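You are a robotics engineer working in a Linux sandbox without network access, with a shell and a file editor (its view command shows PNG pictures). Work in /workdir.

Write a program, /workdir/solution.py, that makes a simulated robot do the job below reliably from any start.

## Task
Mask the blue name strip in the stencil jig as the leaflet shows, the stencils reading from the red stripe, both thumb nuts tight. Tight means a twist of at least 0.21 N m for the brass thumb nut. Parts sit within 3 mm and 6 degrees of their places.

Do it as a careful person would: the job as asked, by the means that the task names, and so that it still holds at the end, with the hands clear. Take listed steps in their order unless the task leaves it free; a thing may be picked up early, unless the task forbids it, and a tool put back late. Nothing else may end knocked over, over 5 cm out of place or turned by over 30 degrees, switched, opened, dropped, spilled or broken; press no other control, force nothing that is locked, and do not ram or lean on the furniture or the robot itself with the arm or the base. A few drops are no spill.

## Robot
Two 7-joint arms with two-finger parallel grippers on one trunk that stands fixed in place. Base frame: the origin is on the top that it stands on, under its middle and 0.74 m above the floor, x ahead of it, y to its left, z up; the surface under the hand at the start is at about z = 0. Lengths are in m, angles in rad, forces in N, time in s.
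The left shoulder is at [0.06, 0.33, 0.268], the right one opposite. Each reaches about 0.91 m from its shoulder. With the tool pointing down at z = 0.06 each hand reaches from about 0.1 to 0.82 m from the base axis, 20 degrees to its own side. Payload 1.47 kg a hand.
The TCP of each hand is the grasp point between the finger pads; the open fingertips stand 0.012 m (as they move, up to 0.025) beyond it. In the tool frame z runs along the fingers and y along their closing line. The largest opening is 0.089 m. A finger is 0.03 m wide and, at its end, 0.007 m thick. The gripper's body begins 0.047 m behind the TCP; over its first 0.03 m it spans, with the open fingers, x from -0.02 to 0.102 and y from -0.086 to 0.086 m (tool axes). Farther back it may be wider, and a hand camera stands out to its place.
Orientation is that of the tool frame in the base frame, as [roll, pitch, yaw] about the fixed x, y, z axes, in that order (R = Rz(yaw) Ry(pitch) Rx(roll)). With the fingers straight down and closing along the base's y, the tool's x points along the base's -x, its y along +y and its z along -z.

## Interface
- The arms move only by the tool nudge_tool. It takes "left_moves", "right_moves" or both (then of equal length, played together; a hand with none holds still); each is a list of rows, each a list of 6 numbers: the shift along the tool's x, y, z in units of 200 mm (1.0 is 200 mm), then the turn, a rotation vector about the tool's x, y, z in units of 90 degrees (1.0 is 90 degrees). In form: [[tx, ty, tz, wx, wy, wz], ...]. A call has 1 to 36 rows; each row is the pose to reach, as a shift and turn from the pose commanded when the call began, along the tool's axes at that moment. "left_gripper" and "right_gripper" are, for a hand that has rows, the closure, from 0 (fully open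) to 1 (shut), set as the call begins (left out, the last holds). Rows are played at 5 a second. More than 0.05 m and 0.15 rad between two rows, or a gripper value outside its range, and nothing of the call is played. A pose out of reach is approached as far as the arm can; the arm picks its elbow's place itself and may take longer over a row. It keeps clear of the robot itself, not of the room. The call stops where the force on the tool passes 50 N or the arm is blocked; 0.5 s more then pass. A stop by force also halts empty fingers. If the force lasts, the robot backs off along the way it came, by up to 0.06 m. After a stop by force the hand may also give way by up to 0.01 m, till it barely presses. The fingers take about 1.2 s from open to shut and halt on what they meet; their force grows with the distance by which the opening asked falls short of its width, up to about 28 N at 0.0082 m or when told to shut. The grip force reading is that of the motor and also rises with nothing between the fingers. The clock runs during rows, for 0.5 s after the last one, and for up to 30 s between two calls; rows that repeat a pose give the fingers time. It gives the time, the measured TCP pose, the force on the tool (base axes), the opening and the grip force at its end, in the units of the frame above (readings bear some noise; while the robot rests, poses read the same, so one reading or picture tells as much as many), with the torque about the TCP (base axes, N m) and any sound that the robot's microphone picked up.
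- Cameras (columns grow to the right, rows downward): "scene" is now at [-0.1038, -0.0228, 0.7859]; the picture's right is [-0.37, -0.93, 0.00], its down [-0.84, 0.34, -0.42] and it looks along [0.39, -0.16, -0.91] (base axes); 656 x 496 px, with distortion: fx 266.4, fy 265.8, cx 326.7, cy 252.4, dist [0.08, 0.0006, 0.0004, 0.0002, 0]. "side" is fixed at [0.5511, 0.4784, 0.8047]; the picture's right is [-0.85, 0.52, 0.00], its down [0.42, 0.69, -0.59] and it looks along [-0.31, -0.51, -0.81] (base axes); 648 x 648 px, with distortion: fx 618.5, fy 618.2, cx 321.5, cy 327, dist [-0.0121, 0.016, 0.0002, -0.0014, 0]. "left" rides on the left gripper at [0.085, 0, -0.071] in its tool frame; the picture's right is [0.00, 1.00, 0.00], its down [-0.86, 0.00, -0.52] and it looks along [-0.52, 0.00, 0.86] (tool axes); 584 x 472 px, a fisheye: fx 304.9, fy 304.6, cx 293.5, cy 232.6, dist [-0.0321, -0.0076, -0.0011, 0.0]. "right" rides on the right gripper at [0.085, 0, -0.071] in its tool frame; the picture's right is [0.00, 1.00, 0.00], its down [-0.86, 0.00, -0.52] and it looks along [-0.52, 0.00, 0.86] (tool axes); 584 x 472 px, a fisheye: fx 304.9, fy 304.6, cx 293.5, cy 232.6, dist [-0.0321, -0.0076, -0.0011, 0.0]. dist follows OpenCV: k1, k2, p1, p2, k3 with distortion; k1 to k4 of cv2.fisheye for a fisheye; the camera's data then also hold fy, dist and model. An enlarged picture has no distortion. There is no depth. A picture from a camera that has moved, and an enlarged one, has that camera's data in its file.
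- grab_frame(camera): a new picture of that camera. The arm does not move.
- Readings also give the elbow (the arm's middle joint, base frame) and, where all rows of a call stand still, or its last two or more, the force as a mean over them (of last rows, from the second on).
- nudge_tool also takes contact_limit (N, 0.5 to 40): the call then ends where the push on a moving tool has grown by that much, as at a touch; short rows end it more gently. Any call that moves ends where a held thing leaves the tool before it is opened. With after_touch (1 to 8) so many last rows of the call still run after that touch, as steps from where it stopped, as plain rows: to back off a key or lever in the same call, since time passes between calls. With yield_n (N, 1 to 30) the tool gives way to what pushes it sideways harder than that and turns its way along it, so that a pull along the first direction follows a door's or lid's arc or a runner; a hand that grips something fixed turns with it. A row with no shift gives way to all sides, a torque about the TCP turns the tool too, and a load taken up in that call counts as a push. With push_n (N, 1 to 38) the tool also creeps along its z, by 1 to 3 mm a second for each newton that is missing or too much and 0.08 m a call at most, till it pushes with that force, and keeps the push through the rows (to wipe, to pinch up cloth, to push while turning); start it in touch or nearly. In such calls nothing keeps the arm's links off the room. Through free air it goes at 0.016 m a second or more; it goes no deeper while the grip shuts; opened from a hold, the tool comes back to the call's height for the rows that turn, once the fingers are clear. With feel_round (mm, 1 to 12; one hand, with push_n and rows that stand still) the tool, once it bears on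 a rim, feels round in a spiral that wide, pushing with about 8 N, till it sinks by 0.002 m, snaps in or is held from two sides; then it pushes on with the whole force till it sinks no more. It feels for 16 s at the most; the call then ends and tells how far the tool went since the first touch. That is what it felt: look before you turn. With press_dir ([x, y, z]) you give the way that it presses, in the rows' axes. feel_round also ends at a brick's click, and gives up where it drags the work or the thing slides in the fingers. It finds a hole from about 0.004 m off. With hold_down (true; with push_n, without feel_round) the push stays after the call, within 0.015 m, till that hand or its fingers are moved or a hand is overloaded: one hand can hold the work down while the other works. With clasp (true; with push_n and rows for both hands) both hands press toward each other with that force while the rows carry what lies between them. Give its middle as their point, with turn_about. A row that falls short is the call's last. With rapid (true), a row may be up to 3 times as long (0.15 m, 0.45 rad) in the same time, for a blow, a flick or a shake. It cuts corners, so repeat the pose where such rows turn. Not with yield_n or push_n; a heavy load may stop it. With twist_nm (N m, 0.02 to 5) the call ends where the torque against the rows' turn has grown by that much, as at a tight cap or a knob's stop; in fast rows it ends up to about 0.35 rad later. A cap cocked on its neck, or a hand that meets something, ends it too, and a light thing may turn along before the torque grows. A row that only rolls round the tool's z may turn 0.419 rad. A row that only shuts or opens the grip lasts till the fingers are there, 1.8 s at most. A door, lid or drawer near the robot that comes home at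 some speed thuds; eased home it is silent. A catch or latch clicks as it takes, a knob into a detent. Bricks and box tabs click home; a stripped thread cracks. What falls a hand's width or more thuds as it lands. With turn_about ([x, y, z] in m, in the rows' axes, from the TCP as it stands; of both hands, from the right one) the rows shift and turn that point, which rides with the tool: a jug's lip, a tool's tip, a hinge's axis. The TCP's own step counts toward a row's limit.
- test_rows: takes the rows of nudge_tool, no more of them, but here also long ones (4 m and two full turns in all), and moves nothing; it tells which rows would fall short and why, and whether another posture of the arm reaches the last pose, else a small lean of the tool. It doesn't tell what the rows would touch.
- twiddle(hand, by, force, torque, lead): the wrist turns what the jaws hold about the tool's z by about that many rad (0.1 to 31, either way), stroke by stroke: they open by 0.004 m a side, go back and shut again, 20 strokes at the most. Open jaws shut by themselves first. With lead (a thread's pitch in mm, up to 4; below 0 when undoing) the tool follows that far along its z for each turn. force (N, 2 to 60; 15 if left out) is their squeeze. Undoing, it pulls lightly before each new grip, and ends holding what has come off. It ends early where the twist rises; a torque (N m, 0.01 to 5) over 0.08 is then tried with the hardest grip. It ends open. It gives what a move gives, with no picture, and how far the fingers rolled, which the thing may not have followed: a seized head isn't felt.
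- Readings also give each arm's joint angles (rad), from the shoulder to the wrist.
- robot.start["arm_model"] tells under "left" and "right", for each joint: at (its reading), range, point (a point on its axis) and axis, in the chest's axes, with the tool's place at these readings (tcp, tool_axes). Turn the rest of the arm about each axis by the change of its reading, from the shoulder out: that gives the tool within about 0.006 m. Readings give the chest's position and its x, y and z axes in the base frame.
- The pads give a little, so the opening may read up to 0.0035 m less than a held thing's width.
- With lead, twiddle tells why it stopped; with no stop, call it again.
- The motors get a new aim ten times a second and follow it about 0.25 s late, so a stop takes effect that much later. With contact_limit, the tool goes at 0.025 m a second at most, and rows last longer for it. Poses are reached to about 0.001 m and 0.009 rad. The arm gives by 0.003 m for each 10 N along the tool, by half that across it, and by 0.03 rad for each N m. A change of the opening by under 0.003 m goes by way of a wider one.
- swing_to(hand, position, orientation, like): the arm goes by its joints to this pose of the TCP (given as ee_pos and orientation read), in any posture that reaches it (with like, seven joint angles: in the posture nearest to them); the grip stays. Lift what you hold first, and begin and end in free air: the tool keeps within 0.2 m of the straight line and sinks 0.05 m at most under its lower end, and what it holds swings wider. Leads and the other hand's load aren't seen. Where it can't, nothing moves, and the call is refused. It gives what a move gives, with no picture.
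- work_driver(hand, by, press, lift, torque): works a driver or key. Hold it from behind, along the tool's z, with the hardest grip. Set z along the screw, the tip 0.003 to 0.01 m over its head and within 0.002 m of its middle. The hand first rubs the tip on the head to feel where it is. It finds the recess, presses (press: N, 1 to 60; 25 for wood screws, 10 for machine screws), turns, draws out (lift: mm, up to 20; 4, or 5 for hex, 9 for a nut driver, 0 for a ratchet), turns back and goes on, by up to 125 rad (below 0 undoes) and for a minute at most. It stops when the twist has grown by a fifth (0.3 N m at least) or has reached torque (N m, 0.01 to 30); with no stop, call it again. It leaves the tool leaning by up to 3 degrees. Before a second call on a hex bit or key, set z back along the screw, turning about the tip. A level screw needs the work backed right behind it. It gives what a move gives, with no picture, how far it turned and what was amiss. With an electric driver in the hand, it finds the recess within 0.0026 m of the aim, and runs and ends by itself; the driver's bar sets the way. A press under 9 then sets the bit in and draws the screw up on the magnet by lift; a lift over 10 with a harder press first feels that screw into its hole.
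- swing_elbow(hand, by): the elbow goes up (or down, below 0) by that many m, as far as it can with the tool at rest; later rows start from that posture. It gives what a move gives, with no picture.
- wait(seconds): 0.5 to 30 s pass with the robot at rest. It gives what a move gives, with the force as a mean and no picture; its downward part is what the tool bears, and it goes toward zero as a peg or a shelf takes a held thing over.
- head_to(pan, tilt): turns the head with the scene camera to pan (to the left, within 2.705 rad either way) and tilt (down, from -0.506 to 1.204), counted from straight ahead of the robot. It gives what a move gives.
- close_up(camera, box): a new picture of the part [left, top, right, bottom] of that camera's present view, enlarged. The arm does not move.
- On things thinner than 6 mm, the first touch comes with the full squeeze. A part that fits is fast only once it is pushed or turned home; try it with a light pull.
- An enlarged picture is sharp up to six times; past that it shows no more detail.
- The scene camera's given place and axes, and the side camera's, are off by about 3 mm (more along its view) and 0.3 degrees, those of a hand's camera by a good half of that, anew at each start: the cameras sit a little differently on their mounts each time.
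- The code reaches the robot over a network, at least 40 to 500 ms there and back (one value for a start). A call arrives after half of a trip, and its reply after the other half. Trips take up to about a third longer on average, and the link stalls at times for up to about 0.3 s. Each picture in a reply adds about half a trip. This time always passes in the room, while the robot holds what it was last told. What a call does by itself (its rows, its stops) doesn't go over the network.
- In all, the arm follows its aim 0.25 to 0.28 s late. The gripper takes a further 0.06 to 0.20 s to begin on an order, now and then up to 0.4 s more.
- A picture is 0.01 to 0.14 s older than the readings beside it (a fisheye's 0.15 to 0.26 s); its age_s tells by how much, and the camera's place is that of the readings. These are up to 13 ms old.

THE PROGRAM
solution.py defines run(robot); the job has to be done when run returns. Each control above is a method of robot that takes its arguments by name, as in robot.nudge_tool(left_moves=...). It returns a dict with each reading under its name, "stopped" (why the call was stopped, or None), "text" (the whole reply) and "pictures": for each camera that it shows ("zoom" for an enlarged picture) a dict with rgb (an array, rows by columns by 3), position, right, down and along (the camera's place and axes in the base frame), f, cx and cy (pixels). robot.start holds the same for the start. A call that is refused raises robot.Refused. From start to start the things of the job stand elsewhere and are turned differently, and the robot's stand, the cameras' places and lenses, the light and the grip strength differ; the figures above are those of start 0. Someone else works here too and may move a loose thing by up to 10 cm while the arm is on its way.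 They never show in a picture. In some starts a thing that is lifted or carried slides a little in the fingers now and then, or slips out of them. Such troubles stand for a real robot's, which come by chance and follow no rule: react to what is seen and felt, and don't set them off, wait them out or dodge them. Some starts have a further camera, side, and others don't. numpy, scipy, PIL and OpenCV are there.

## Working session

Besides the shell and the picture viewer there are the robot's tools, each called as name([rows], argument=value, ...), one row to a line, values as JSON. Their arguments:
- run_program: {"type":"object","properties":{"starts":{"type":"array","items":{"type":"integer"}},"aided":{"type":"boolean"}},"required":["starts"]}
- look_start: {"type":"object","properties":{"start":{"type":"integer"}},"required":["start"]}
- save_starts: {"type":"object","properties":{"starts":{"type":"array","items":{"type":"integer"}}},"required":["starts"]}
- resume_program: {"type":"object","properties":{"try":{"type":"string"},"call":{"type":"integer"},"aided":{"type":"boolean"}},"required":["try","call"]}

Start 0 reads:
time_s: 0.0
left_ee_pos: [0.3851, 0.0706, 0.3365]
left_orientation: [3.141, 0.0, 3.142]
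left_force: [0.3, 0.3, -0.2]
left_ft_torque: [0.0, 0.0, 0.03]
left_grip_width: 0.0889
left_grip_force: 0.0
left_joint angles: [0.696, -0.213, -0.021, 1.955, -0.005, 1.4, -2.463]
left_elbow: [0.0558, 0.335, 0.5633]
right_ee_pos: [0.3882, -0.2517, 0.3363]
right_orientation: [-3.141, 0.0, -3.141]
right_force: [0.5, -0.5, 0.7]
right_ft_torque: [-0.01, 0.03, 0.01]
right_grip_width: 0.0887
right_grip_force: 0.1
right_joint angles: [1.288, -0.723, -0.721, 2.157, -0.452, 1.569, -2.436]
right_elbow: [0.0485, -0.4993, 0.5149]
chest position: [0.0001, -0.0001, 0.268]
chest axes: [[1.0, 0.0004, 0.0], [-0.0004, 1.0, 0.0], [0.0, 0.0, 1.0]]
head pan, tilt: [-0.384, 1.134]
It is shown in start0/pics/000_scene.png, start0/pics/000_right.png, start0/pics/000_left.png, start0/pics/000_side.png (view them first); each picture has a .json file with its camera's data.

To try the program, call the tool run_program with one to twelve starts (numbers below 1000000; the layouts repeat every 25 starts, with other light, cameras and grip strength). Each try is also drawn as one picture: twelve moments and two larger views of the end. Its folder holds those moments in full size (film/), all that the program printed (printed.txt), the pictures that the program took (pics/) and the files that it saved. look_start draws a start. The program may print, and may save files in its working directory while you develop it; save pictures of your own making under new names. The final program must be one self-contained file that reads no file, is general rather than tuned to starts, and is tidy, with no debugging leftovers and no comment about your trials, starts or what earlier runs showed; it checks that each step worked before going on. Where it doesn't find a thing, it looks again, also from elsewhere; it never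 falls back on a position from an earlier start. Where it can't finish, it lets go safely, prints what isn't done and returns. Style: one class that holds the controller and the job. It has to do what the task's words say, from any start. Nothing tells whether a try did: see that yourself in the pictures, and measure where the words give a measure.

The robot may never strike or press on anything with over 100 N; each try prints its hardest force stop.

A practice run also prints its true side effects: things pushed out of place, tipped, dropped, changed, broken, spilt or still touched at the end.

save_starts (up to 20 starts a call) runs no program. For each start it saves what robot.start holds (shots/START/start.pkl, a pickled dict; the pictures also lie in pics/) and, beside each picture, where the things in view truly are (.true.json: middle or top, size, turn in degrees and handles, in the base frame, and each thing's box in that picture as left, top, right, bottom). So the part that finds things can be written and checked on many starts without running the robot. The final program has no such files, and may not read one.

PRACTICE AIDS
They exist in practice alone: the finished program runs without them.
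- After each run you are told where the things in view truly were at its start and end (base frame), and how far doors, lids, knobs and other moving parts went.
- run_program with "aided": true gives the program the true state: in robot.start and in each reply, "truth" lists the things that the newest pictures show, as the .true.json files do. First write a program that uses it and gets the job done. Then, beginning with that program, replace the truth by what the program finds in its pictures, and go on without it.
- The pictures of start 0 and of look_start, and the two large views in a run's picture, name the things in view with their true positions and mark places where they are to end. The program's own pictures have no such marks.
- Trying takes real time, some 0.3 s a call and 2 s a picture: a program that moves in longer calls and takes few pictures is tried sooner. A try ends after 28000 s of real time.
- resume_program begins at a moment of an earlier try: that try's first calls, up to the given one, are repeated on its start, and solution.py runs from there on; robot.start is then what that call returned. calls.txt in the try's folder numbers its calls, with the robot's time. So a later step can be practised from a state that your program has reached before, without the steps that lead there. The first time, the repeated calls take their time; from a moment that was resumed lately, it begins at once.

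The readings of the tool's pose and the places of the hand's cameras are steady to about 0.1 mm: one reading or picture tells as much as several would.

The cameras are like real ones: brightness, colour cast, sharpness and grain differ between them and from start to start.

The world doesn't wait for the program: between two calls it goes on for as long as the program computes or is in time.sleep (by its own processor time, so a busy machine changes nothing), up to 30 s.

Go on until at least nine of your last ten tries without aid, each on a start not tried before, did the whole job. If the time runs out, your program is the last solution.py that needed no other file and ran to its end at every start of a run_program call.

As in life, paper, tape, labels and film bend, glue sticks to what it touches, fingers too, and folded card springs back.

```bash
cd /workdir; ls -laR . | head -50; cat start0/pics/*.json; nproc; free -g
```

```text
.:
total 16
drwxr-xr-x  4 agent agent 4096 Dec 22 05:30 .
drwxr-xr-x 22 root  root  4096 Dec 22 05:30 ..
drwxr-xr-x  2 agent agent 4096 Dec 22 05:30 pics
drwxr-xr-x  3 agent agent 4096 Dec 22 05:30 start0

./pics:
total 8
drwxr-xr-x 2 agent agent 4096 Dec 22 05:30 .
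drwxr-xr-x 4 agent agent 4096 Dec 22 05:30 ..

./start0:
total 12
drwxr-xr-x 3 agent agent 4096 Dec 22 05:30 .
drwxr-xr-x 4 agent agent 4096 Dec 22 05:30 ..
drwxr-xr-x 2 agent agent 4096 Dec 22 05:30 pics

./start0/pics:
total 1672
drwxr-xr-x 2 agent agent   4096 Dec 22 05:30 .
drwxr-xr-x 3 agent agent   4096 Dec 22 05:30 ..
-rw-r--r-- 1 agent agent    267 Jan  1  1970 000_left.json
-rw-r--r-- 1 agent agent 354863 Jan  1  1970 000_left.png
-rw-r--r-- 1 agent agent    271 Jan  1  1970 000_right.json
-rw-r--r-- 1 agent agent 356435 Jan  1  1970 000_right.png
-rw-r--r-- 1 agent agent    275 Jan  1  1970 000_scene.json
-rw-r--r-- 1 agent agent 408368 Jan  1  1970 000_scene.png
-rw-r--r-- 1 agent agent    274 Jan  1  1970 000_side.json
-rw-r--r-- 1 agent agent 558291 Jan  1  1970 000_side.png
{"position": [0.2999, 0.0703, 0.4069], "right": [-0.001, 1.0, 0.0004], "down": [0.856, 0.0006, 0.5169], "along": [0.5169, 0.0008, -0.856], "f": 304.9, "cx": 293.5, "cy": 232.6, "fy": 304.6, "dist": [-0.0321, -0.0076, -0.0011, 0.0], "model": "fisheye", "age_s": 0.183}{"position": [0.3028, -0.2517, 0.4063], "right": [-0.0006, 1.0, 0.0001], "down": [0.8558, 0.0003, 0.5172], "along": [0.5172, 0.0005, -0.8558], "f": 304.9, "cx": 293.5, "cy": 232.6, "fy": 304.6, "dist": [-0.0321, -0.0076, -0.0011, 0.0], "model": "fisheye", "age_s": 0.224}{"position": [-0.1038, -0.0228, 0.7859], "right": [-0.3741, -0.9274, 0.0], "down": [-0.8407, 0.3391, -0.422], "along": [0.3914, -0.1579, -0.9066], "f": 266.4, "cx": 326.7, "cy": 252.4, "fy": 265.8, "dist": [0.08, 0.0006, 0.0004, 0.0002, 0], "model": "radial", "age_s": 0.035}{"position": [0.5511, 0.4784, 0.8047], "right": [-0.8528, 0.5222, 0.0], "down": [0.4204, 0.6865, -0.5933], "along": [-0.3099, -0.506, -0.805], "f": 618.5, "cx": 321.5, "cy": 327.0, "fy": 618.2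, "dist": [-0.0121, 0.016, 0.0002, -0.0014, 0], "model": "radial", "age_s": 0.023}2
               total        used        free      shared  buff/cache   available
Mem:               3           0           3           0           0           3
Swap:              0           0           0
```

View /workdir/start0/pics/000_scene.png

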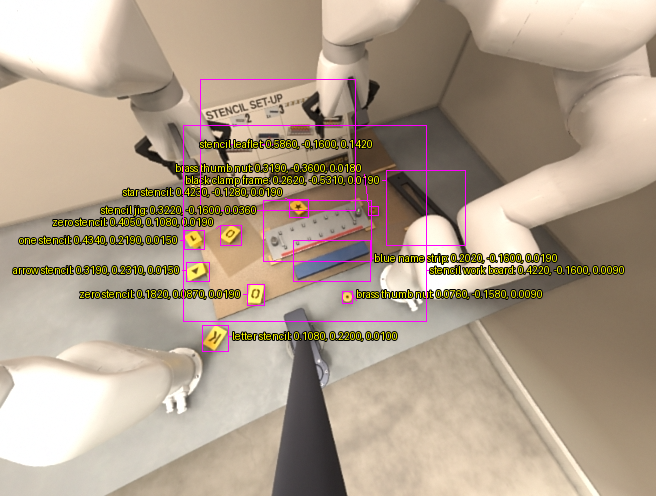

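View /workdir/start0/pics/000_right.png

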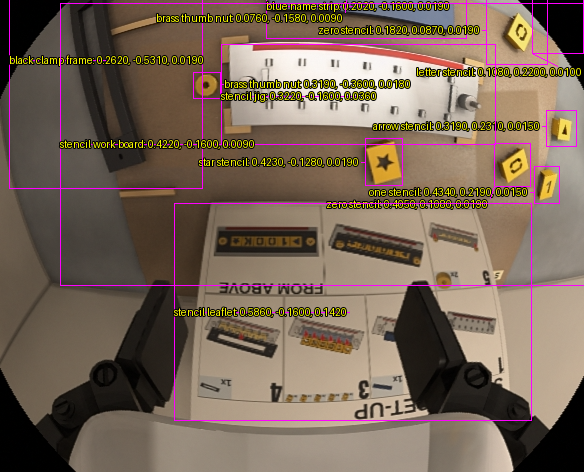

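View /workdir/start0/pics/000_left.png

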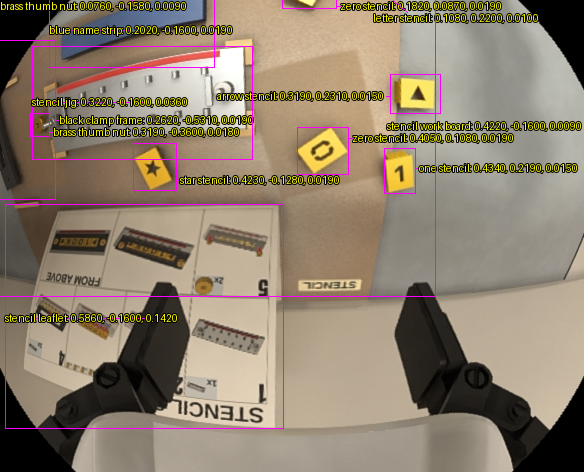

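View /workdir/start0/pics/000_side.png

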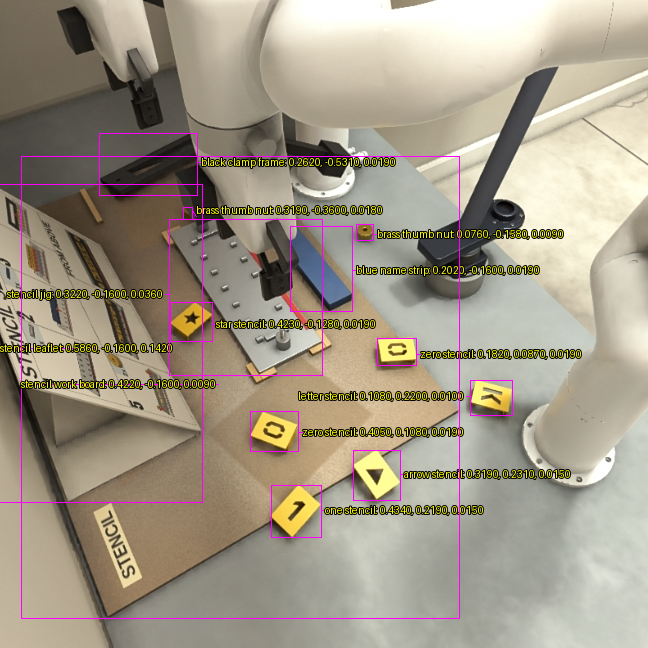

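save_starts(starts=[0,1,2,3,4,5,6,7,8,9,10,11,12,13,14,15,16,17,18,19])

```text
shots/0: start.pkl, pics/000_scene.true.json, pics/000_right.true.json, pics/000_left.true.json, pics/000_side.true.json
shots/1: start.pkl, pics/000_scene.true.json, pics/000_right.true.json, pics/000_left.true.json, pics/000_side.true.json
shots/2: start.pkl, pics/000_scene.true.json, pics/000_right.true.json, pics/000_left.true.json, pics/000_side.true.json
shots/3: start.pkl, pics/000_scene.true.json, pics/000_right.true.json, pics/000_left.true.json, pics/000_side.true.json
shots/4: start.pkl, pics/000_scene.true.json, pics/000_right.true.json, pics/000_left.true.json, pics/000_side.true.json
shots/5: start.pkl, pics/000_scene.true.json, pics/000_right.true.json, pics/000_left.true.json, pics/000_side.true.json
shots/6: start.pkl, pics/000_scene.true.json, pics/000_right.true.json, pics/000_left.true.json, pics/000_side.true.json
shots/7: start.pkl, pics/000_scene.true.json, pics/000_right.true.json, pics/000_left.true.json, pics/000_side.true.json
shots/8: start.pkl, pics/000_scene.true.json, pics/000_right.true.json, pics/000_left.true.json, pics/000_side.true.json
shots/9: start.pkl, pics/000_scene.true.json, pics/000_right.true.json, pics/000_left.true.json, pics/000_side.true.json
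shots/10: start.pkl, pics/000_scene.true.json, pics/000_right.true.json, pics/000_left.true.json, pics/000_side.true.json
shots/11: start.pkl, pics/000_scene.true.json, pics/000_right.true.json, pics/000_left.true.json, pics/000_side.true.json
shots/12: start.pkl, pics/000_scene.true.json, pics/000_right.true.json, pics/000_left.true.json, pics/000_side.true.json
shots/13: start.pkl, pics/000_scene.true.json, pics/000_right.true.json, pics/000_left.true.json, pics/000_side.true.json
shots/14: start.pkl, pics/000_scene.true.json, pics/000_right.true.json, pics/000_left.true.json, pics/000_side.true.json
shots/15: start.pkl, pics/000_scene.true.json, pics/000_right.true.json, pics/000_left.true.json, pics/000_side.true.json
shots/16: start.pkl, pics/000_scene.true.json, pics/000_right.true.json, pics/000_left.true.json, pics/000_side.true.json
shots/17: start.pkl, pics/000_scene.true.json, pics/000_right.true.json, pics/000_left.true.json, pics/000_side.true.json
shots/18: start.pkl, pics/000_scene.true.json, pics/000_right.true.json, pics/000_left.true.json, pics/000_side.true.json
shots/19: start.pkl, pics/000_scene.true.json, pics/000_right.true.json, pics/000_left.true.json, pics/000_side.true.json
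```

look_start(start=1)

```text
time_s: 0.0
left_ee_pos: [0.4102, 0.3488, 0.2916]
left_orientation: [3.141, 0.0, -3.14]
left_force: [1.0, 0.7, 0.0]
left_ft_torque: [0.02, 0.0, -0.01]
left_grip_width: 0.0889
left_grip_force: 0.1
left_joint angles: [1.031, -0.712, -0.812, 2.248, -0.497, 1.447, -2.716]
left_elbow: [0.0096, 0.4904, 0.5158]
right_ee_pos: [0.3898, -0.036, 0.3069]
right_orientation: [-3.142, 0.0, -3.14]
right_force: [-0.6, 0.3, -0.6]
right_ft_torque: [0.01, -0.01, -0.03]
right_grip_width: 0.089
right_grip_force: 0.0
right_joint angles: [0.663, -0.127, 0.061, 1.953, 0.009, 1.316, -2.421]
right_elbow: [0.0688, -0.318, 0.5645]
chest position: [0.0002, 0.0001, 0.268]
chest axes: [[1.0, 0.0004, 0.0], [-0.0004, 1.0, 0.0], [0.0, 0.0, 1.0]]
head pan, tilt: [-0.086, 1.07]
pictures: runs/002_start1/pics/000_scene.png, runs/002_start1/pics/000_right.png, runs/002_start1/pics/000_left.png, runs/002_start1/pics/000_side.png
```

save_starts(starts=[20,21,22,23,24])

```text
shots/20: start.pkl, pics/000_scene.true.json, pics/000_right.true.json, pics/000_left.true.json, pics/000_side.true.json
shots/21: start.pkl, pics/000_scene.true.json, pics/000_right.true.json, pics/000_left.true.json, pics/000_side.true.json
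shots/22: start.pkl, pics/000_scene.true.json, pics/000_right.true.json, pics/000_left.true.json, pics/000_side.true.json
shots/23: start.pkl, pics/000_scene.true.json, pics/000_right.true.json, pics/000_left.true.json, pics/000_side.true.json
shots/24: start.pkl, pics/000_scene.true.json, pics/000_right.true.json, pics/000_left.true.json, pics/000_side.true.json
```

```bash
cd /workdir; cat shots/0/pics/000_scene.true.json; echo; python3 -c "
import pickle
s=pickle.load(open('shots/0/start.pkl','rb'))
for k,v in s.items():
    if k=='pictures':
        for c,p in v.items(): print(c,{a:(b if a!='rgb' else b.shape) for a,b in p.items()})
    else: print(k,v)
"; python3 -c "import cv2,scipy,numpy,sys;print(cv2.__version__,scipy.__version__,numpy.__version__,sys.version)"; pip list 2>/dev/null
```

```text
{"time_s": 0.0, "things": [{"name": "blue name strip", "centre": [0.202, -0.16, 0.019], "size": [0.24, 0.044, 0.019], "yaw": -90.0, "tilt": 0, "foot_top_z": [0.009, 0.028], "box": [293, 240, 370, 281]}, {"name": "arrow stencil", "centre": [0.319, 0.231, 0.015], "size": [0.039, 0.053, 0.02], "yaw": -176.0, "tilt": 11, "foot_top_z": [0.0, 0.029], "box": [186, 262, 209, 281]}, {"name": "one stencil", "centre": [0.434, 0.219, 0.015], "size": [0.039, 0.053, 0.02], "yaw": 106.0, "tilt": 11, "foot_top_z": [0.0, 0.029], "box": [184, 230, 204, 249]}, {"name": "zero stencil", "centre": [0.405, 0.108, 0.019], "size": [0.039, 0.053, 0.02], "yaw": 36.0, "tilt": 0, "foot_top_z": [0.009, 0.029], "box": [220, 225, 241, 245]}, {"name": "zero stencil", "centre": [0.182, 0.087, 0.019], "size": [0.039, 0.053, 0.02], "yaw": -117.0, "tilt": 0, "foot_top_z": [0.009, 0.029], "box": [247, 284, 264, 305]}, {"name": "letter stencil", "centre": [0.108, 0.22, 0.01], "size": [0.039, 0.053, 0.02], "yaw":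 41.0, "tilt": 0, "foot_top_z": [0.0, 0.02], "box": [202, 325, 228, 351]}, {"name": "star stencil", "centre": [0.423, -0.128, 0.019], "size": [0.039, 0.053, 0.02], "yaw": -71.0, "tilt": 0, "foot_top_z": [0.009, 0.029], "box": [289, 199, 308, 217]}, {"name": "black clamp frame", "centre": [0.262, -0.531, 0.019], "size": [0.33, 0.08, 0.01], "yaw": -168.0, "tilt": 14, "foot_top_z": [0.0, 0.037], "box": [386, 170, 465, 245]}, {"name": "brass thumb nut", "centre": [0.319, -0.36, 0.018], "size": [0.03, 0.03, 0.017], "yaw": 97.0, "tilt": 0, "foot_top_z": [0.009, 0.026], "box": [368, 206, 378, 215]}, {"name": "brass thumb nut", "centre": [0.076, -0.158, 0.009], "size": [0.03, 0.03, 0.017], "yaw": -121.0, "tilt": 0, "foot_top_z": [0.0, 0.017], "box": [342, 291, 352, 303]}, {"name": "stencil leaflet", "centre": [0.586, -0.16, 0.142], "size": [0.42, 0.193, 0.265], "yaw": -90.0, "tilt": 0, "foot_top_z": [0.009, 0.274], "box": [200, 79, 355, 210]}, {"name": "stencil jig", "centre": [0.322, -0.16, 0.036], "size": [0.34, 0.11, 0.054], "yaw": -90.0, "tilt": 0, "foot_top_z": [0.009, 0.063], "box": [263, 200, 371, 261]}, {"name": "stencil work board", "centre": [0.422, -0.16, 0.009], "size": [0.74, 0.53, 0.017], "yaw": -90.0, "tilt": 0, "foot_top_z": [0.0, 0.017], "box": [183, 125, 426, 321]}]}
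stopped None
text time_s: 0.0
left_ee_pos: [0.3851, 0.0706, 0.3365]
left_orientation: [3.141, 0.0, 3.142]
left_force: [0.3, 0.3, -0.2]
left_ft_torque: [0.0, 0.0, 0.03]
left_grip_width: 0.0889
left_grip_force: 0.0
left_joint angles: [0.696, -0.213, -0.021, 1.955, -0.005, 1.4, -2.463]
left_elbow: [0.0558, 0.335, 0.5633]
right_ee_pos: [0.3882, -0.2517, 0.3363]
right_orientation: [-3.141, 0.0, -3.141]
right_force: [0.5, -0.5, 0.7]
right_ft_torque: [-0.01, 0.03, 0.01]
right_grip_width: 0.0887
right_grip_force: 0.1
right_joint angles: [1.288, -0.723, -0.721, 2.157, -0.452, 1.569, -2.436]
right_elbow: [0.0485, -0.4993, 0.5149]
chest position: [0.0001, -0.0001, 0.268]
chest axes: [[1.0, 0.0004, 0.0], [-0.0004, 1.0, 0.0], [0.0, 0.0, 1.0]]
head pan, tilt: [-0.384, 1.134]
time_s 0.0
left_ee_pos [0.3851, 0.0706, 0.3365]
left_orientation [3.141, 0.0, 3.142]
left_force [0.3, 0.3, -0.2]
left_ft_torque [0.0, 0.0, 0.03]
left_grip_width 0.0889
left_grip_force 0.0
left_joint angles [0.696, -0.213, -0.021, 1.955, -0.005, 1.4, -2.463]
left_elbow [0.0558, 0.335, 0.5633]
right_ee_pos [0.3882, -0.2517, 0.3363]
right_orientation [-3.141, 0.0, -3.141]
right_force [0.5, -0.5, 0.7]
right_ft_torque [-0.01, 0.03, 0.01]
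right_grip_width 0.0887
right_grip_force 0.1
right_joint angles [1.288, -0.723, -0.721, 2.157, -0.452, 1.569, -2.436]
right_elbow [0.0485, -0.4993, 0.5149]
chest position [0.0001, -0.0001, 0.268]
chest axes [[1.0, 0.0004, 0.0], [-0.0004, 1.0, 0.0], [0.0, 0.0, 1.0]]
head pan, tilt [-0.384, 1.134]
scene {'position': array([-0.1038, -0.0228,  0.7859]), 'right': array([-0.3741, -0.9274,  0.    ]), 'down': array([-0.8407,  0.3391, -0.422 ]), 'along': array([ 0.3914, -0.1579, -0.9066]), 'f': 266.4, 'cx': 326.7, 'cy': 252.4, 'fy': 265.8, 'dist': array([0.08  , 0.0006, 0.0004, 0.0002, 0.    ]), 'model': 'radial', 'age_s': 0.035, 'rgb': (496, 656, 3)}
right {'position': array([ 0.3028, -0.2517,  0.4063]), 'right': array([-6.e-04,  1.e+00,  1.e-04]), 'down': array([8.558e-01, 3.000e-04, 5.172e-01]), 'along': array([ 5.172e-01,  5.000e-04, -8.558e-01]), 'f': 304.9, 'cx': 293.5, 'cy': 232.6, 'fy': 304.6, 'dist': array([-0.0321, -0.0076, -0.0011,  0.    ]), 'model': 'fisheye', 'age_s': 0.224, 'rgb': (472, 584, 3)}
left {'position': array([0.2999, 0.0703, 0.4069]), 'right': array([-1.e-03,  1.e+00,  4.e-04]), 'down': array([8.560e-01, 6.000e-04, 5.169e-01]), 'along': array([ 5.169e-01,  8.000e-04, -8.560e-01]), 'f': 304.9, 'cx': 293.5, 'cy': 232.6, 'fy': 304.6, 'dist': array([-0.0321, -0.0076, -0.0011,  0.    ]), 'model': 'fisheye', 'age_s': 0.183, 'rgb': (472, 584, 3)}
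side {'position': array([0.5511, 0.4784, 0.8047]), 'right': array([-0.8528,  0.5222,  0.    ]), 'down': array([ 0.4204,  0.6865, -0.5933]), 'along': array([-0.3099, -0.506 , -0.805 ]), 'f': 618.5, 'cx': 321.5, 'cy': 327.0, 'fy': 618.2, 'dist': array([-0.0121,  0.016 ,  0.0002, -0.0014,  0.    ]), 'model': 'radial', 'age_s': 0.023, 'rgb': (648, 648, 3)}
arm_model {'left': {'at': [0.69708, -0.21258, -0.02059, 1.95442, -0.00436, 1.39975, -2.46353], 'range': [[-3.05433, 3.05433], [-2.02458, 2.05949], [-3.05433, 3.05433], [-0.05236, 3.15905], [-3.05433, 3.05433], [-1.65806, 3.10669], [-3.05433, 3.05433]], 'point': [[0.06, 0.33, 0.0], [0.06, 0.33, 0.0], [0.0126, 0.3697, 0.2864], [0.0526, 0.3376, 0.2975], [0.326, 0.118, 0.3156], [0.326, 0.118, 0.3156], [0.3852, 0.0703, 0.2186]], 'axis': [[0.0, 0.0, -1.0], [0.6419, 0.7668, 0.0], [0.1618, -0.1355, -0.9775], [0.6264, 0.7795, -0.0043], [-0.7677, 0.6178, 0.1702], [0.627, 0.779, 0.0], [0.0001, 0.0, 1.0]], 'slides': [False, False, False, False, False, False, False], 'tcp': [0.3852, 0.0703, 0.0688], 'tool_axes': [[-1.0, -0.0004, 0.0001], [-0.0004, 1.0, 0.0], [-0.0001, 0.0, -1.0]]}, 'right': {'at': [1.2884, -0.72309, -0.72152, 2.15705, -0.45291, 1.56975, -2.43631], 'range': [[-3.05433, 3.05433], [-2.02458, 2.05949], [-3.05433, 3.05433], [-0.05236, 3.15905], [-3.05433, 3.05433], [-1.65806, 3.10669], [-3.05433, 3.05433]], 'point': [[0.06, -0.33, 0.0], [0.06, -0.33, 0.0], [0.006, -0.5162, 0.2197], [0.0475, -0.4975, 0.2458], [0.3302, -0.3011, 0.3152], [0.3302, -0.3011, 0.3152], [0.3881, -0.2519, 0.2182]], 'axis': [[0.0, 0.0, 1.0], [-0.9604, 0.2787, 0.0], [-0.1844, -0.6355, 0.7497], [-0.583, 0.6849, 0.4371], [0.7612, 0.6485, -0.0009], [-0.6485, 0.7612, -0.0004], [0.0004, -0.0003, -1.0]], 'slides': [False, False, False, False, False, False, False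], 'tcp': [0.3882, -0.2519, 0.0684], 'tool_axes': [[-1.0, -0.0003, -0.0004], [-0.0003, 1.0, -0.0003], [0.0004, -0.0003, -1.0]]}}
4.12.0 1.16.1 2.3.5 3.13.15 (main, Aug  5 2026, 12:25:43) [GCC 15.3.0]
```

View /workdir/runs/002_start1/pics/000_scene.png

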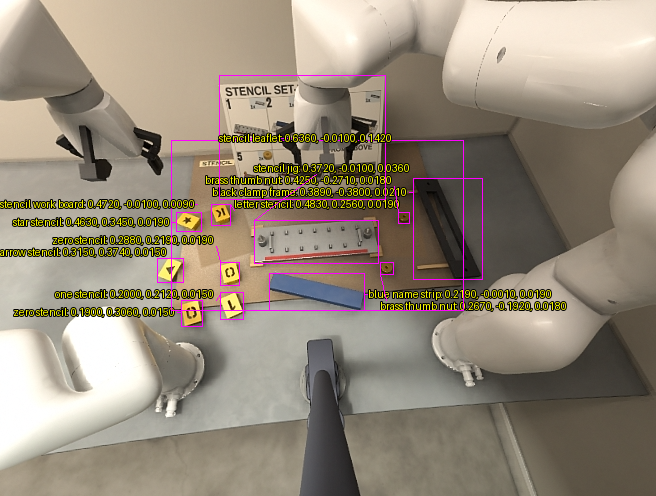

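View /workdir/runs/002_start1/pics/000_side.png

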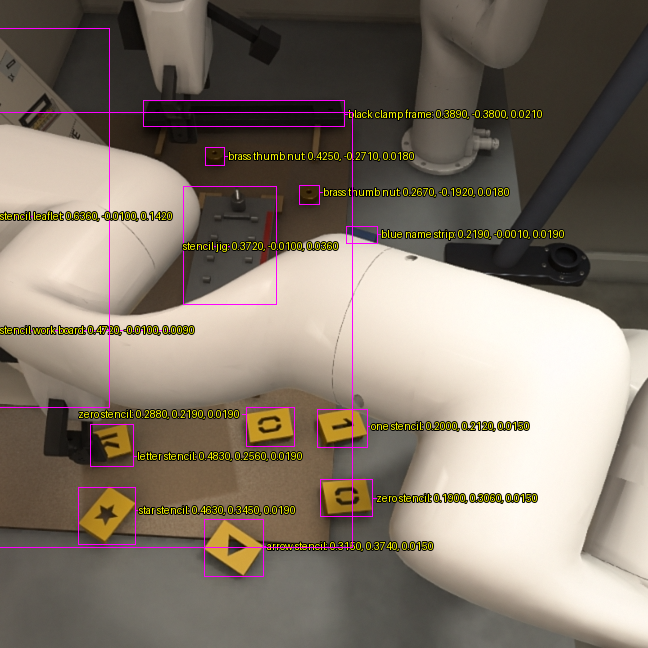

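```bash
cd /workdir; cat > tab.py <<'E'
import json,glob,pickle
for s in range(25):
    T={}
    for f in sorted(glob.glob(f'shots/{s}/pics/*.true.json')):
        for t in json.load(open(f))['things']:
            T[(t['name'],tuple(t['centre']))]=t
    st=pickle.load(open(f'shots/{s}/start.pkl','rb'))
    print('== start',s,list(st['pictures']),st['left_ee_pos'],st['right_ee_pos'],st['chest position'],st['head pan, tilt'])
    print('; '.join(f"{k[0].replace('stencil','').replace('brass thumb','').replace('black clamp','').replace('blue name','').strip()} {t['centre']} y{t['yaw']:.0f}" + (f" T{t['tilt']}" if t['tilt'] else '') for k,t in sorted(T.items())))
E
python3 tab.py
```

```text
== start 0 ['scene', 'right', 'left', 'side'] [0.3851, 0.0706, 0.3365] [0.3882, -0.2517, 0.3363] [0.0001, -0.0001, 0.268] [-0.384, 1.134]
arrow [0.319, 0.231, 0.015] y-176 T11; frame [0.262, -0.531, 0.019] y-168 T14; strip [0.202, -0.16, 0.019] y-90; nut [0.076, -0.158, 0.009] y-121; nut [0.319, -0.36, 0.018] y97; letter [0.108, 0.22, 0.01] y41; one [0.434, 0.219, 0.015] y106 T11; star [0.423, -0.128, 0.019] y-71; jig [0.322, -0.16, 0.036] y-90; leaflet [0.586, -0.16, 0.142] y-90; work board [0.422, -0.16, 0.009] y-90; zero [0.182, 0.087, 0.019] y-117; zero [0.405, 0.108, 0.019] y36
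== start 1 ['scene', 'right', 'left', 'side'] [0.4102, 0.3488, 0.2916] [0.3898, -0.036, 0.3069] [0.0002, 0.0001, 0.268] [-0.086, 1.07]
arrow [0.315, 0.374, 0.015] y62 T11; frame [0.389, -0.38, 0.021] y-174 T16; strip [0.219, -0.001, 0.019] y-109; nut [0.267, -0.192, 0.018] y-3; nut [0.425, -0.271, 0.018] y125; letter [0.483, 0.256, 0.019] y110; one [0.2, 0.212, 0.015] y111 T11; star [0.463, 0.345, 0.019] y152; jig [0.372, -0.01, 0.036] y-90; leaflet [0.636, -0.01, 0.142] y-90; work board [0.472, -0.01, 0.009] y-90; zero [0.19, 0.306, 0.015] y-77 T11; zero [0.288, 0.219, 0.019] y104Traceback (most recent call last):
  File "/workdir/tab.py", line 8, in <module>
    print('== start',s,list(st['pictures']),st['left_ee_pos'],st['right_ee_pos'],st['chest position'],st['head pan, tilt'])
                                                                                                      ~~^^^^^^^^^^^^^^^^^^
KeyError: 'head pan, tilt'
```

```bash
cd /workdir; sed -i "s/st\['head pan, tilt'\]/st.get('head pan, tilt')/" tab.py; python3 tab.py
```

```text
== start 0 ['scene', 'right', 'left', 'side'] [0.3851, 0.0706, 0.3365] [0.3882, -0.2517, 0.3363] [0.0001, -0.0001, 0.268] [-0.384, 1.134]
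arrow [0.319, 0.231, 0.015] y-176 T11; frame [0.262, -0.531, 0.019] y-168 T14; strip [0.202, -0.16, 0.019] y-90; nut [0.076, -0.158, 0.009] y-121; nut [0.319, -0.36, 0.018] y97; letter [0.108, 0.22, 0.01] y41; one [0.434, 0.219, 0.015] y106 T11; star [0.423, -0.128, 0.019] y-71; jig [0.322, -0.16, 0.036] y-90; leaflet [0.586, -0.16, 0.142] y-90; work board [0.422, -0.16, 0.009] y-90; zero [0.182, 0.087, 0.019] y-117; zero [0.405, 0.108, 0.019] y36
== start 1 ['scene', 'right', 'left', 'side'] [0.4102, 0.3488, 0.2916] [0.3898, -0.036, 0.3069] [0.0002, 0.0001, 0.268] [-0.086, 1.07]
arrow [0.315, 0.374, 0.015] y62 T11; frame [0.389, -0.38, 0.021] y-174 T16; strip [0.219, -0.001, 0.019] y-109; nut [0.267, -0.192, 0.018] y-3; nut [0.425, -0.271, 0.018] y125; letter [0.483, 0.256, 0.019] y110; one [0.2, 0.212, 0.015] y111 T11; star [0.463, 0.345, 0.019] y152; jig [0.372, -0.01, 0.036] y-90; leaflet [0.636, -0.01, 0.142] y-90; work board [0.472, -0.01, 0.009] y-90; zero [0.19, 0.306, 0.015] y-77 T11; zero [0.288, 0.219, 0.019] y104
== start 2 ['scene', 'right', 'left', 'side'] [0.3354, 0.2025, 0.3569] [0.4344, -0.1593, 0.2869] [-0.0001, -0.0001, 0.2679] None
arrow [0.481, -0.168, 0.019] y-67; frame [0.393, -0.52, 0.015] y144 T3; strip [0.124, -0.079, 0.01] y-88; nut [0.153, -0.249, 0.009] y-176; nut [0.467, -0.306, 0.018] y-111; letter [0.104, 0.1, 0.01] y-15; one [0.195, 0.209, 0.015] y12 T11; star [0.37, 0.275, 0.015] y-58 T11; jig [0.372, -0.11, 0.036] y-90; leaflet [0.636, -0.11, 0.142] y-90; work board [0.472, -0.11, 0.009] y-90; zero [0.476, 0.275, 0.015] y118 T11; zero [0.487, 0.084, 0.019] y122
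== start 3 ['scene', 'right', 'left', 'side'] [0.4186, 0.3316, 0.3029] [0.4816, -0.1202, 0.2725] [-0.0001, -0.0002, 0.2678] None
arrow [0.478, 0.327, 0.019] y48; frame [0.401, -0.412, 0.013] y-77 T3; strip [0.252, -0.01, 0.019] y-90; nut [0.166, -0.138, 0.009] y-154; nut [0.17, -0.238, 0.009] y158; letter [0.34, 0.35, 0.015] y160 T11; one [0.528, 0.248, 0.019] y-39; star [0.247, 0.251, 0.019] y-5; jig [0.372, -0.01, 0.036] y-90; leaflet [0.636, -0.01, 0.142] y-90; work board [0.472, -0.01, 0.009] y-90; zero [0.092, 0.161, 0.01] y7; zero [0.127, 0.011, 0.01] y78
== start 4 ['scene', 'right', 'left', 'side'] [0.384, -0.0764, 0.3205] [0.0686, -0.7304, 0.3131] [-0.0001, 0.0001, 0.2681] None
arrow [0.025, -0.449, 0.01] y-39; frame [0.341, -0.901, 0.022] y-179; strip [0.111, -0.627, 0.016] y178 T3; nut [0.191, -0.795, 0.018] y175; nut [0.417, -0.565, 0.018] y-156; letter [0.11, -0.476, 0.01] y137; one [0.178, -0.218, 0.019] y-179; star [0.362, -0.266, 0.019] y21; jig [0.322, -0.56, 0.036] y-90; zero [0.206, -0.522, 0.019] y-176; zero [0.215, -0.377, 0.019] y-80
== start 5 ['scene', 'right', 'left', 'side'] [0.3832, 0.0808, 0.3272] [0.3755, -0.27, 0.3178] [0.0, 0.0, 0.268] None
arrow [0.507, 0.249, 0.019] y-60; frame [0.392, -0.425, 0.022] y0; strip [0.193, -0.182, 0.017] y106 T8; nut [0.446, -0.515, 0.009] y42; nut [0.475, -0.302, 0.018] y-158; letter [0.402, 0.172, 0.019] y61; one [0.209, 0.068, 0.015] y-79 T11; star [0.183, 0.23, 0.015] y109 T11; jig [0.372, -0.11, 0.036] y-90; leaflet [0.636, -0.11, 0.142] y-90; work board [0.472, -0.11, 0.009] y-90; zero [0.306, 0.222, 0.019] y-122; zero [0.49, 0.009, 0.019] y155
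== start 6 ['scene', 'right', 'left', 'side'] [0.3926, 0.2456, 0.3204] [0.4583, -0.065, 0.2571] [-0.0, -0.0001, 0.2678] None
arrow [0.084, 0.184, 0.01] y94; frame [0.296, -0.453, 0.013] y85 T3; strip [0.156, 0.009, 0.018] y125 T6; nut [0.141, -0.148, 0.015] y-85 T90; nut [0.405, -0.397, 0.018] y-35; letter [0.447, 0.19, 0.019] y107; one [0.372, 0.247, 0.019] y17; star [0.286, 0.349, 0.01] y-100; jig [0.322, -0.06, 0.036] y-90; leaflet [0.586, -0.06, 0.142] y-90; work board [0.422, -0.06, 0.009] y-90; zero [0.211, 0.272, 0.019] y-128; zero [0.414, 0.361, 0.01] y-113
== start 7 ['scene', 'right', 'left', 'side'] [0.405, 0.2242, 0.3125] [0.3591, -0.1562, 0.3528] [0.0, 0.0001, 0.268] None
arrow [0.531, 0.252, 0.019] y86; frame [0.239, -0.433, 0.02] y-1 T5; strip [0.252, -0.11, 0.019] y-90; nut [0.135, -0.198, 0.009] y-113; nut [0.477, -0.03, 0.018] y16; letter [0.462, 0.17, 0.019] y-14; one [0.197, 0.166, 0.015] y143 T11; star [0.366, 0.275, 0.015] y120 T11; jig [0.372, -0.11, 0.036] y-90; leaflet [0.636, -0.11, 0.142] y-90; work board [0.472, -0.11, 0.009] y-90; zero [0.452, 0.253, 0.015] y-4 T11; zero [0.468, 0.044, 0.019] y171
== start 8 ['scene', 'right', 'left', 'side'] [0.3515, 0.1723, 0.3397] [0.361, -0.1518, 0.3356] [0.0002, 0.0, 0.2678] [-0.213, 1.108]
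arrow [0.469, 0.02, 0.019] y-23; frame [0.409, -0.507, 0.013] y-108 T3; strip [0.188, -0.101, 0.016] y70 T7; nut [0.258, -0.265, 0.018] y142; nut [0.463, -0.113, 0.018] y-108; letter [0.547, 0.153, 0.019] y-117; one [0.406, 0.334, 0.01] y-13; star [0.466, 0.192, 0.019] y-95; jig [0.372, -0.11, 0.036] y-90; leaflet [0.636, -0.11, 0.142] y-90; work board [0.472, -0.11, 0.009] y-90; zero [0.136, 0.097, 0.01] y31; zero [0.317, 0.316, 0.01] y119
== start 9 ['scene', 'right', 'left', 'side'] [0.3531, 0.5257, 0.2478] [0.4607, 0.0448, 0.2695] [-0.0001, 0.0002, 0.2679] None
arrow [0.35, 0.273, 0.019] y-132; frame [0.342, -0.275, 0.022] y0; strip [0.202, 0.04, 0.019] y-90; nut [0.087, -0.052, 0.009] y167; nut [0.455, -0.073, 0.018] y-91; letter [0.469, 0.312, 0.019] y108; one [0.445, 0.429, 0.017] y89 T73; star [0.342, 0.459, 0.01] y-89; jig [0.322, 0.04, 0.036] y-90; leaflet [0.586, 0.04, 0.142] y-90; work board [0.422, 0.04, 0.009] y-90; zero [0.141, 0.206, 0.015] y-38 T11; zero [0.357, 0.369, 0.019] y-87
== start 10 ['scene', 'right', 'left', 'side'] [0.4411, 0.2787, 0.2604] [0.3693, -0.1299, 0.3025] [-0.0001, -0.0001, 0.268] None
arrow [0.332, 0.371, 0.015] y67 T11; frame [0.392, -0.325, 0.022] y0; strip [0.268, -0.013, 0.019] y93; nut [0.362, -0.244, 0.018] y97; nut [0.502, -0.154, 0.018] y113; letter [0.473, 0.188, 0.019] y-54; one [0.177, -0.063, 0.01] y138; star [0.27, 0.267, 0.019] y179; jig [0.372, -0.01, 0.036] y-90; leaflet [0.636, -0.01, 0.142] y-90; work board [0.472, -0.01, 0.009] y-90; zero [0.355, 0.221, 0.019] y-58; zero [0.544, 0.27, 0.019] y-34
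== start 11 ['scene', 'right', 'left', 'side'] [0.3472, 0.3853, 0.3286] [0.4617, -0.0319, 0.2824] [0.0, 0.0001, 0.2679] None
arrow [0.19, 0.041, 0.014] y179 T19; frame [0.335, -0.336, 0.02] y168 T2; strip [0.252, -0.01, 0.019] y-90; nut [0.126, -0.096, 0.009] y-21; nut [0.24, -0.183, 0.018] y-25; letter [0.484, 0.038, 0.019] y-122; one [0.489, 0.292, 0.019] y-64; star [0.266, 0.37, 0.015] y-76 T11; jig [0.372, -0.01, 0.036] y-90; leaflet [0.636, -0.01, 0.142] y-90; work board [0.472, -0.01, 0.009] y-90; zero [0.082, 0.089, 0.01] y-62; zero [0.35, 0.383, 0.015] y151 T11
== start 12 ['scene', 'right', 'left', 'side'] [0.41, 0.4775, 0.2849] [0.4626, 0.0136, 0.3547] [0.0002, 0.0001, 0.2679] None
arrow [0.226, 0.458, 0.01] y22; frame [0.353, -0.337, 0.016] y-14 T6; strip [0.233, 0.117, 0.019] y-74; nut [0.265, -0.052, 0.018] y-47; nut [0.486, -0.074, 0.018] y42; letter [0.412, 0.427, 0.015] y106 T26; one [0.487, 0.404, 0.015] y0 T11; star [0.335, 0.426, 0.015] y-169 T11; jig [0.372, 0.04, 0.036] y-90; leaflet [0.636, 0.04, 0.142] y-90; work board [0.472, 0.04, 0.009] y-90; zero [0.217, 0.328, 0.019] y144; zero [0.41, 0.328, 0.019] y-45
== start 13 ['scene', 'right', 'left', 'side'] [0.3303, 0.21, 0.3525] [0.4306, -0.1702, 0.2587] [-0.0001, 0.0002, 0.2682] None
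arrow [0.044, 0.213, 0.01] y175; frame [0.338, -0.451, 0.016] y-12 T5; strip [0.168, -0.026, 0.019] y-118; nut [0.141, -0.27, 0.015] y-85 T90; nut [0.457, -0.292, 0.018] y-67; letter [0.175, 0.147, 0.019] y-4; one [0.428, 0.221, 0.019] y101; star [0.431, 0.097, 0.019] y12; jig [0.322, -0.06, 0.036] y-90; leaflet [0.586, -0.06, 0.142] y-90; work board [0.422, -0.06, 0.009] y-90; zero [0.283, 0.211, 0.019] y57; zero [0.325, 0.301, 0.019] y-80
== start 14 ['scene', 'right', 'left', 'side'] [0.416, 0.2027, 0.2619] [0.4405, -0.1415, 0.2844] [-0.0001, -0.0002, 0.268] None
arrow [0.144, 0.201, 0.01] y-127; frame [0.417, -0.46, 0.019] y25 T2; strip [0.216, -0.086, 0.019] y95; nut [0.221, -0.304, 0.018] y-13; nut [0.484, -0.148, 0.018] y-123; letter [0.403, 0.337, 0.01] y39; one [0.197, 0.108, 0.015] y-78 T11; star [0.436, 0.161, 0.019] y-107; jig [0.372, -0.11, 0.036] y-90; leaflet [0.636, -0.11, 0.142] y-90; work board [0.472, -0.11, 0.009] y-90; zero [0.356, 0.214, 0.019] y-131; zero [0.536, 0.166, 0.019] y-44
== start 15 ['scene', 'right', 'left', 'side'] [0.4262, 0.1806, 0.293] [0.4166, -0.2016, 0.3191] [-0.0001, 0.0001, 0.2681] None
arrow [0.377, 0.178, 0.019] y-73; frame [0.337, -0.455, 0.019] y8 T8; strip [0.252, -0.11, 0.019] y-90; nut [0.21, -0.279, 0.018] y125; nut [0.36, -0.322, 0.018] y120; letter [0.189, -0.009, 0.015] y-27 T11; one [0.486, 0.088, 0.019] y-62; star [0.202, 0.222, 0.015] y-75 T11; jig [0.372, -0.11, 0.036] y-90; leaflet [0.636, -0.11, 0.142] y-90; work board [0.472, -0.11, 0.009] y-90; zero [0.412, 0.286, 0.015] y-21 T11; zero [0.495, -0.024, 0.019] y-178
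== start 16 ['scene', 'right', 'left', 'side'] [0.3345, 0.3201, 0.3572] [0.4627, -0.01, 0.2585] [-0.0001, 0.0, 0.2679] None
arrow [0.325, 0.268, 0.019] y86; frame [0.417, -0.354, 0.022] y-174; strip [0.185, 0.054, 0.016] y-111 T6; nut [0.092, -0.206, 0.009] y27; nut [0.284, -0.199, 0.018] y-157; letter [0.47, 0.125, 0.019] y100; one [0.404, 0.342, 0.019] y-61; star [0.531, 0.343, 0.019] y81; jig [0.372, -0.01, 0.036] y-90; leaflet [0.636, -0.01, 0.142] y-90; work board [0.472, -0.01, 0.009] y-90; zero [0.07, 0.172, 0.01] y144; zero [0.315, 0.336, 0.019] y-48
== start 17 ['scene', 'right', 'left', 'side'] [0.3897, -0.0387, 0.286] [0.0684, -0.7304, 0.3264] [-0.0001, 0.0002, 0.2679] None
arrow [0.351, 0.056, 0.015] y-138 T11; frame [0.277, -0.617, 0.022] y-3 T3; strip [0.23, -0.234, 0.019] y108; nut [0.209, -0.409, 0.018] y75; nut [0.268, -0.426, 0.018] y-64; letter [0.495, -0.28, 0.019] y-21; one [0.203, 0.048, 0.015] y-89 T11; star [0.461, 0.038, 0.019] y-104; jig [0.372, -0.31, 0.036] y-90; leaflet [0.636, -0.31, 0.142] y-90; work board [0.472, -0.31, 0.009] y-90; zero [0.045, -0.148, 0.01] y79; zero [0.524, -0.054, 0.019] y45
== start 18 ['scene', 'right', 'left', 'side'] [0.3638, 0.4003, 0.3476] [0.4616, 0.0337, 0.3401] [-0.0002, 0.0002, 0.2681] None
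arrow [0.477, -0.074, 0.019] y-175; frame [0.459, -0.381, 0.017] y-164 T10; strip [0.177, 0.057, 0.016] y-58 T5; nut [0.132, -0.136, 0.009] y53; nut [0.212, -0.192, 0.018] y-176; letter [0.468, 0.375, 0.015] y-62 T11; one [0.216, 0.322, 0.019] y175; star [0.3, 0.32, 0.019] y-34; jig [0.372, -0.01, 0.036] y-90; leaflet [0.636, -0.01, 0.142] y-90; work board [0.472, -0.01, 0.009] y-90; zero [0.345, 0.213, 0.019] y-52; zero [0.482, 0.064, 0.019] y152
== start 19 ['scene', 'right', 'left', 'side'] [0.3664, 0.1385, 0.326] [0.3708, -0.1259, 0.3143] [-0.0001, 0.0, 0.2679] [-0.099, 1.077]
arrow [0.516, 0.196, 0.019] y-170; frame [0.392, -0.425, 0.022] y0; strip [0.252, -0.11, 0.019] y-90; nut [0.238, -0.27, 0.018] y98; nut [0.508, -0.202, 0.018] y80; letter [0.47, 0.032, 0.019] y4; one [0.186, 0.19, 0.015] y116 T11; star [0.415, 0.25, 0.015] y14 T11; jig [0.372, -0.11, 0.036] y-90; leaflet [0.636, -0.11, 0.142] y-90; work board [0.472, -0.11, 0.009] y-90; zero [0.278, 0.278, 0.015] y55 T11; zero [0.485, 0.114, 0.019] y-114
== start 20 ['scene', 'right', 'left', 'side'] [0.4517, 0.1003, 0.2685] [0.4317, -0.2703, 0.3181] [-0.0, -0.0001, 0.2679] None
arrow [0.418, 0.286, 0.01] y28; frame [0.224, -0.478, 0.022] y-172 T3; strip [0.178, -0.093, 0.019] y98; nut [0.328, -0.366, 0.018] y-16; nut [0.424, -0.29, 0.018] y47; letter [0.482, 0.119, 0.019] y49; one [0.271, 0.071, 0.019] y3; star [0.353, 0.174, 0.019] y-144; jig [0.322, -0.16, 0.036] y-90; leaflet [0.586, -0.16, 0.142] y-90; work board [0.422, -0.16, 0.009] y-90; zero [0.134, 0.155, 0.014] y25 T22; zero [0.361, 0.072, 0.019] y34
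== start 21 ['scene', 'right', 'left', 'side'] [0.4256, 0.1815, 0.2696] [0.373, -0.1197, 0.3034] [0.0, -0.0, 0.2681] None
arrow [0.486, -0.175, 0.019] y151; frame [0.372, -0.455, 0.017] y-46 T4; strip [0.197, -0.071, 0.016] y-89 T17; nut [0.161, -0.315, 0.009] y-160; nut [0.495, -0.056, 0.018] y-42; letter [0.126, 0.015, 0.01] y78; one [0.333, 0.256, 0.019] y-93; star [0.432, 0.175, 0.019] y-24; jig [0.372, -0.11, 0.036] y-90; leaflet [0.636, -0.11, 0.142] y-90; work board [0.472, -0.11, 0.009] y-90; zero [0.073, 0.142, 0.01] y-156; zero [0.184, 0.27, 0.01] y-46
== start 22 ['scene', 'right', 'left', 'side'] [0.4162, 0.4874, 0.3186] [0.4629, 0.0104, 0.3223] [-0.0001, 0.0, 0.2679] None
arrow [0.206, 0.219, 0.015] y-88 T11; frame [0.331, -0.322, 0.02] y179 T2; strip [0.229, -0.024, 0.019] y-88; nut [0.137, -0.01, 0.009] y113; nut [0.477, -0.177, 0.018] y-116; letter [0.348, 0.341, 0.019] y156; one [0.216, 0.332, 0.015] y-59 T11; star [0.383, 0.43, 0.01] y-103; jig [0.372, -0.01, 0.036] y-90; leaflet [0.636, -0.01, 0.142] y-90; work board [0.472, -0.01, 0.009] y-90; zero [0.21, 0.151, 0.015] y92 T11; zero [0.434, 0.329, 0.019] y12
== start 23 ['scene', 'right', 'left', 'side'] [0.3823, 0.2606, 0.341] [0.665, -0.33, 0.216] [-0.0001, 0.0001, 0.268] None
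arrow [0.181, 0.213, 0.015] y60 T11; frame [0.313, -0.331, 0.02] y174 T2; strip [0.234, -0.01, 0.019] y-114; nut [0.122, -0.11, 0.009] y2; nut [0.33, -0.231, 0.018] y-68; letter [0.488, 0.203, 0.019] y-173; one [0.397, 0.299, 0.019] y-170; star [0.475, 0.099, 0.019] y144; jig [0.372, -0.01, 0.036] y-90; leaflet [0.636, -0.01, 0.142] y-90; work board [0.472, -0.01, 0.009] y-90; zero [0.215, 0.302, 0.015] y90 T11; zero [0.391, 0.415, 0.01] y-99
== start 24 ['scene', 'right', 'left', 'side'] [0.484, 0.0955, 0.3139] [0.3947, -0.2418, 0.2927] [-0.0001, -0.0002, 0.2679] None
arrow [0.201, 0.082, 0.019] y-142; frame [0.269, -0.463, 0.02] y14 T2; strip [0.202, -0.16, 0.019] y-90; nut [0.053, -0.189, 0.009] y-89; nut [0.114, -0.23, 0.009] y175; letter [0.343, 0.279, 0.01] y-159; one [0.093, -0.037, 0.01] y171; star [0.047, 0.178, 0.01] y137; jig [0.322, -0.16, 0.036] y-90; leaflet [0.586, -0.16, 0.142] y-90; work board [0.422, -0.16, 0.009] y-90; zero [0.178, 0.211, 0.015] y-102 T11; zero [0.406, 0.072, 0.019] y-61
```

```bash
cd /workdir; mkdir -p v; cat > mont.py <<'E'
import sys,cv2,numpy as np
def mont(files,out,cols,scale=1.0,crop=None):
    ims=[]
    for f in files:
        im=cv2.imread(f) if isinstance(f,str) else f
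        if crop: im=im[crop[1]:crop[3],crop[0]:crop[2]]
        ims.append(cv2.resize(im,None,fx=scale,fy=scale,interpolation=cv2.INTER_CUBIC if scale>1 else cv2.INTER_AREA))
    h=max(i.shape[0] for i in ims);w=max(i.shape[1] for i in ims)
    rows=(len(ims)+cols-1)//cols
    M=np.zeros((rows*h,cols*w,3),np.uint8)
    for k,i in enumerate(ims):
        M[k//cols*h:k//cols*h+i.shape[0],k%cols*w:k%cols*w+i.shape[1]]=i
    cv2.imwrite(out,M)
if __name__=='__main__':
    mont(sys.argv[4:],sys.argv[1],int(sys.argv[2]),float(sys.argv[3]))
E
python3 mont.py v/a.png 3 1 shots/{4,17,23,9,6,20}/pics/000_scene.png; python3 -c "
import cv2
i=cv2.imread('shots/0/pics/000_right.png');cv2.imwrite('v/b.png',cv2.resize(i[::-1,::-1],None,fx=2.5,fy=2.5,interpolation=cv2.INTER_CUBIC))"
```

```text
(no output)
```

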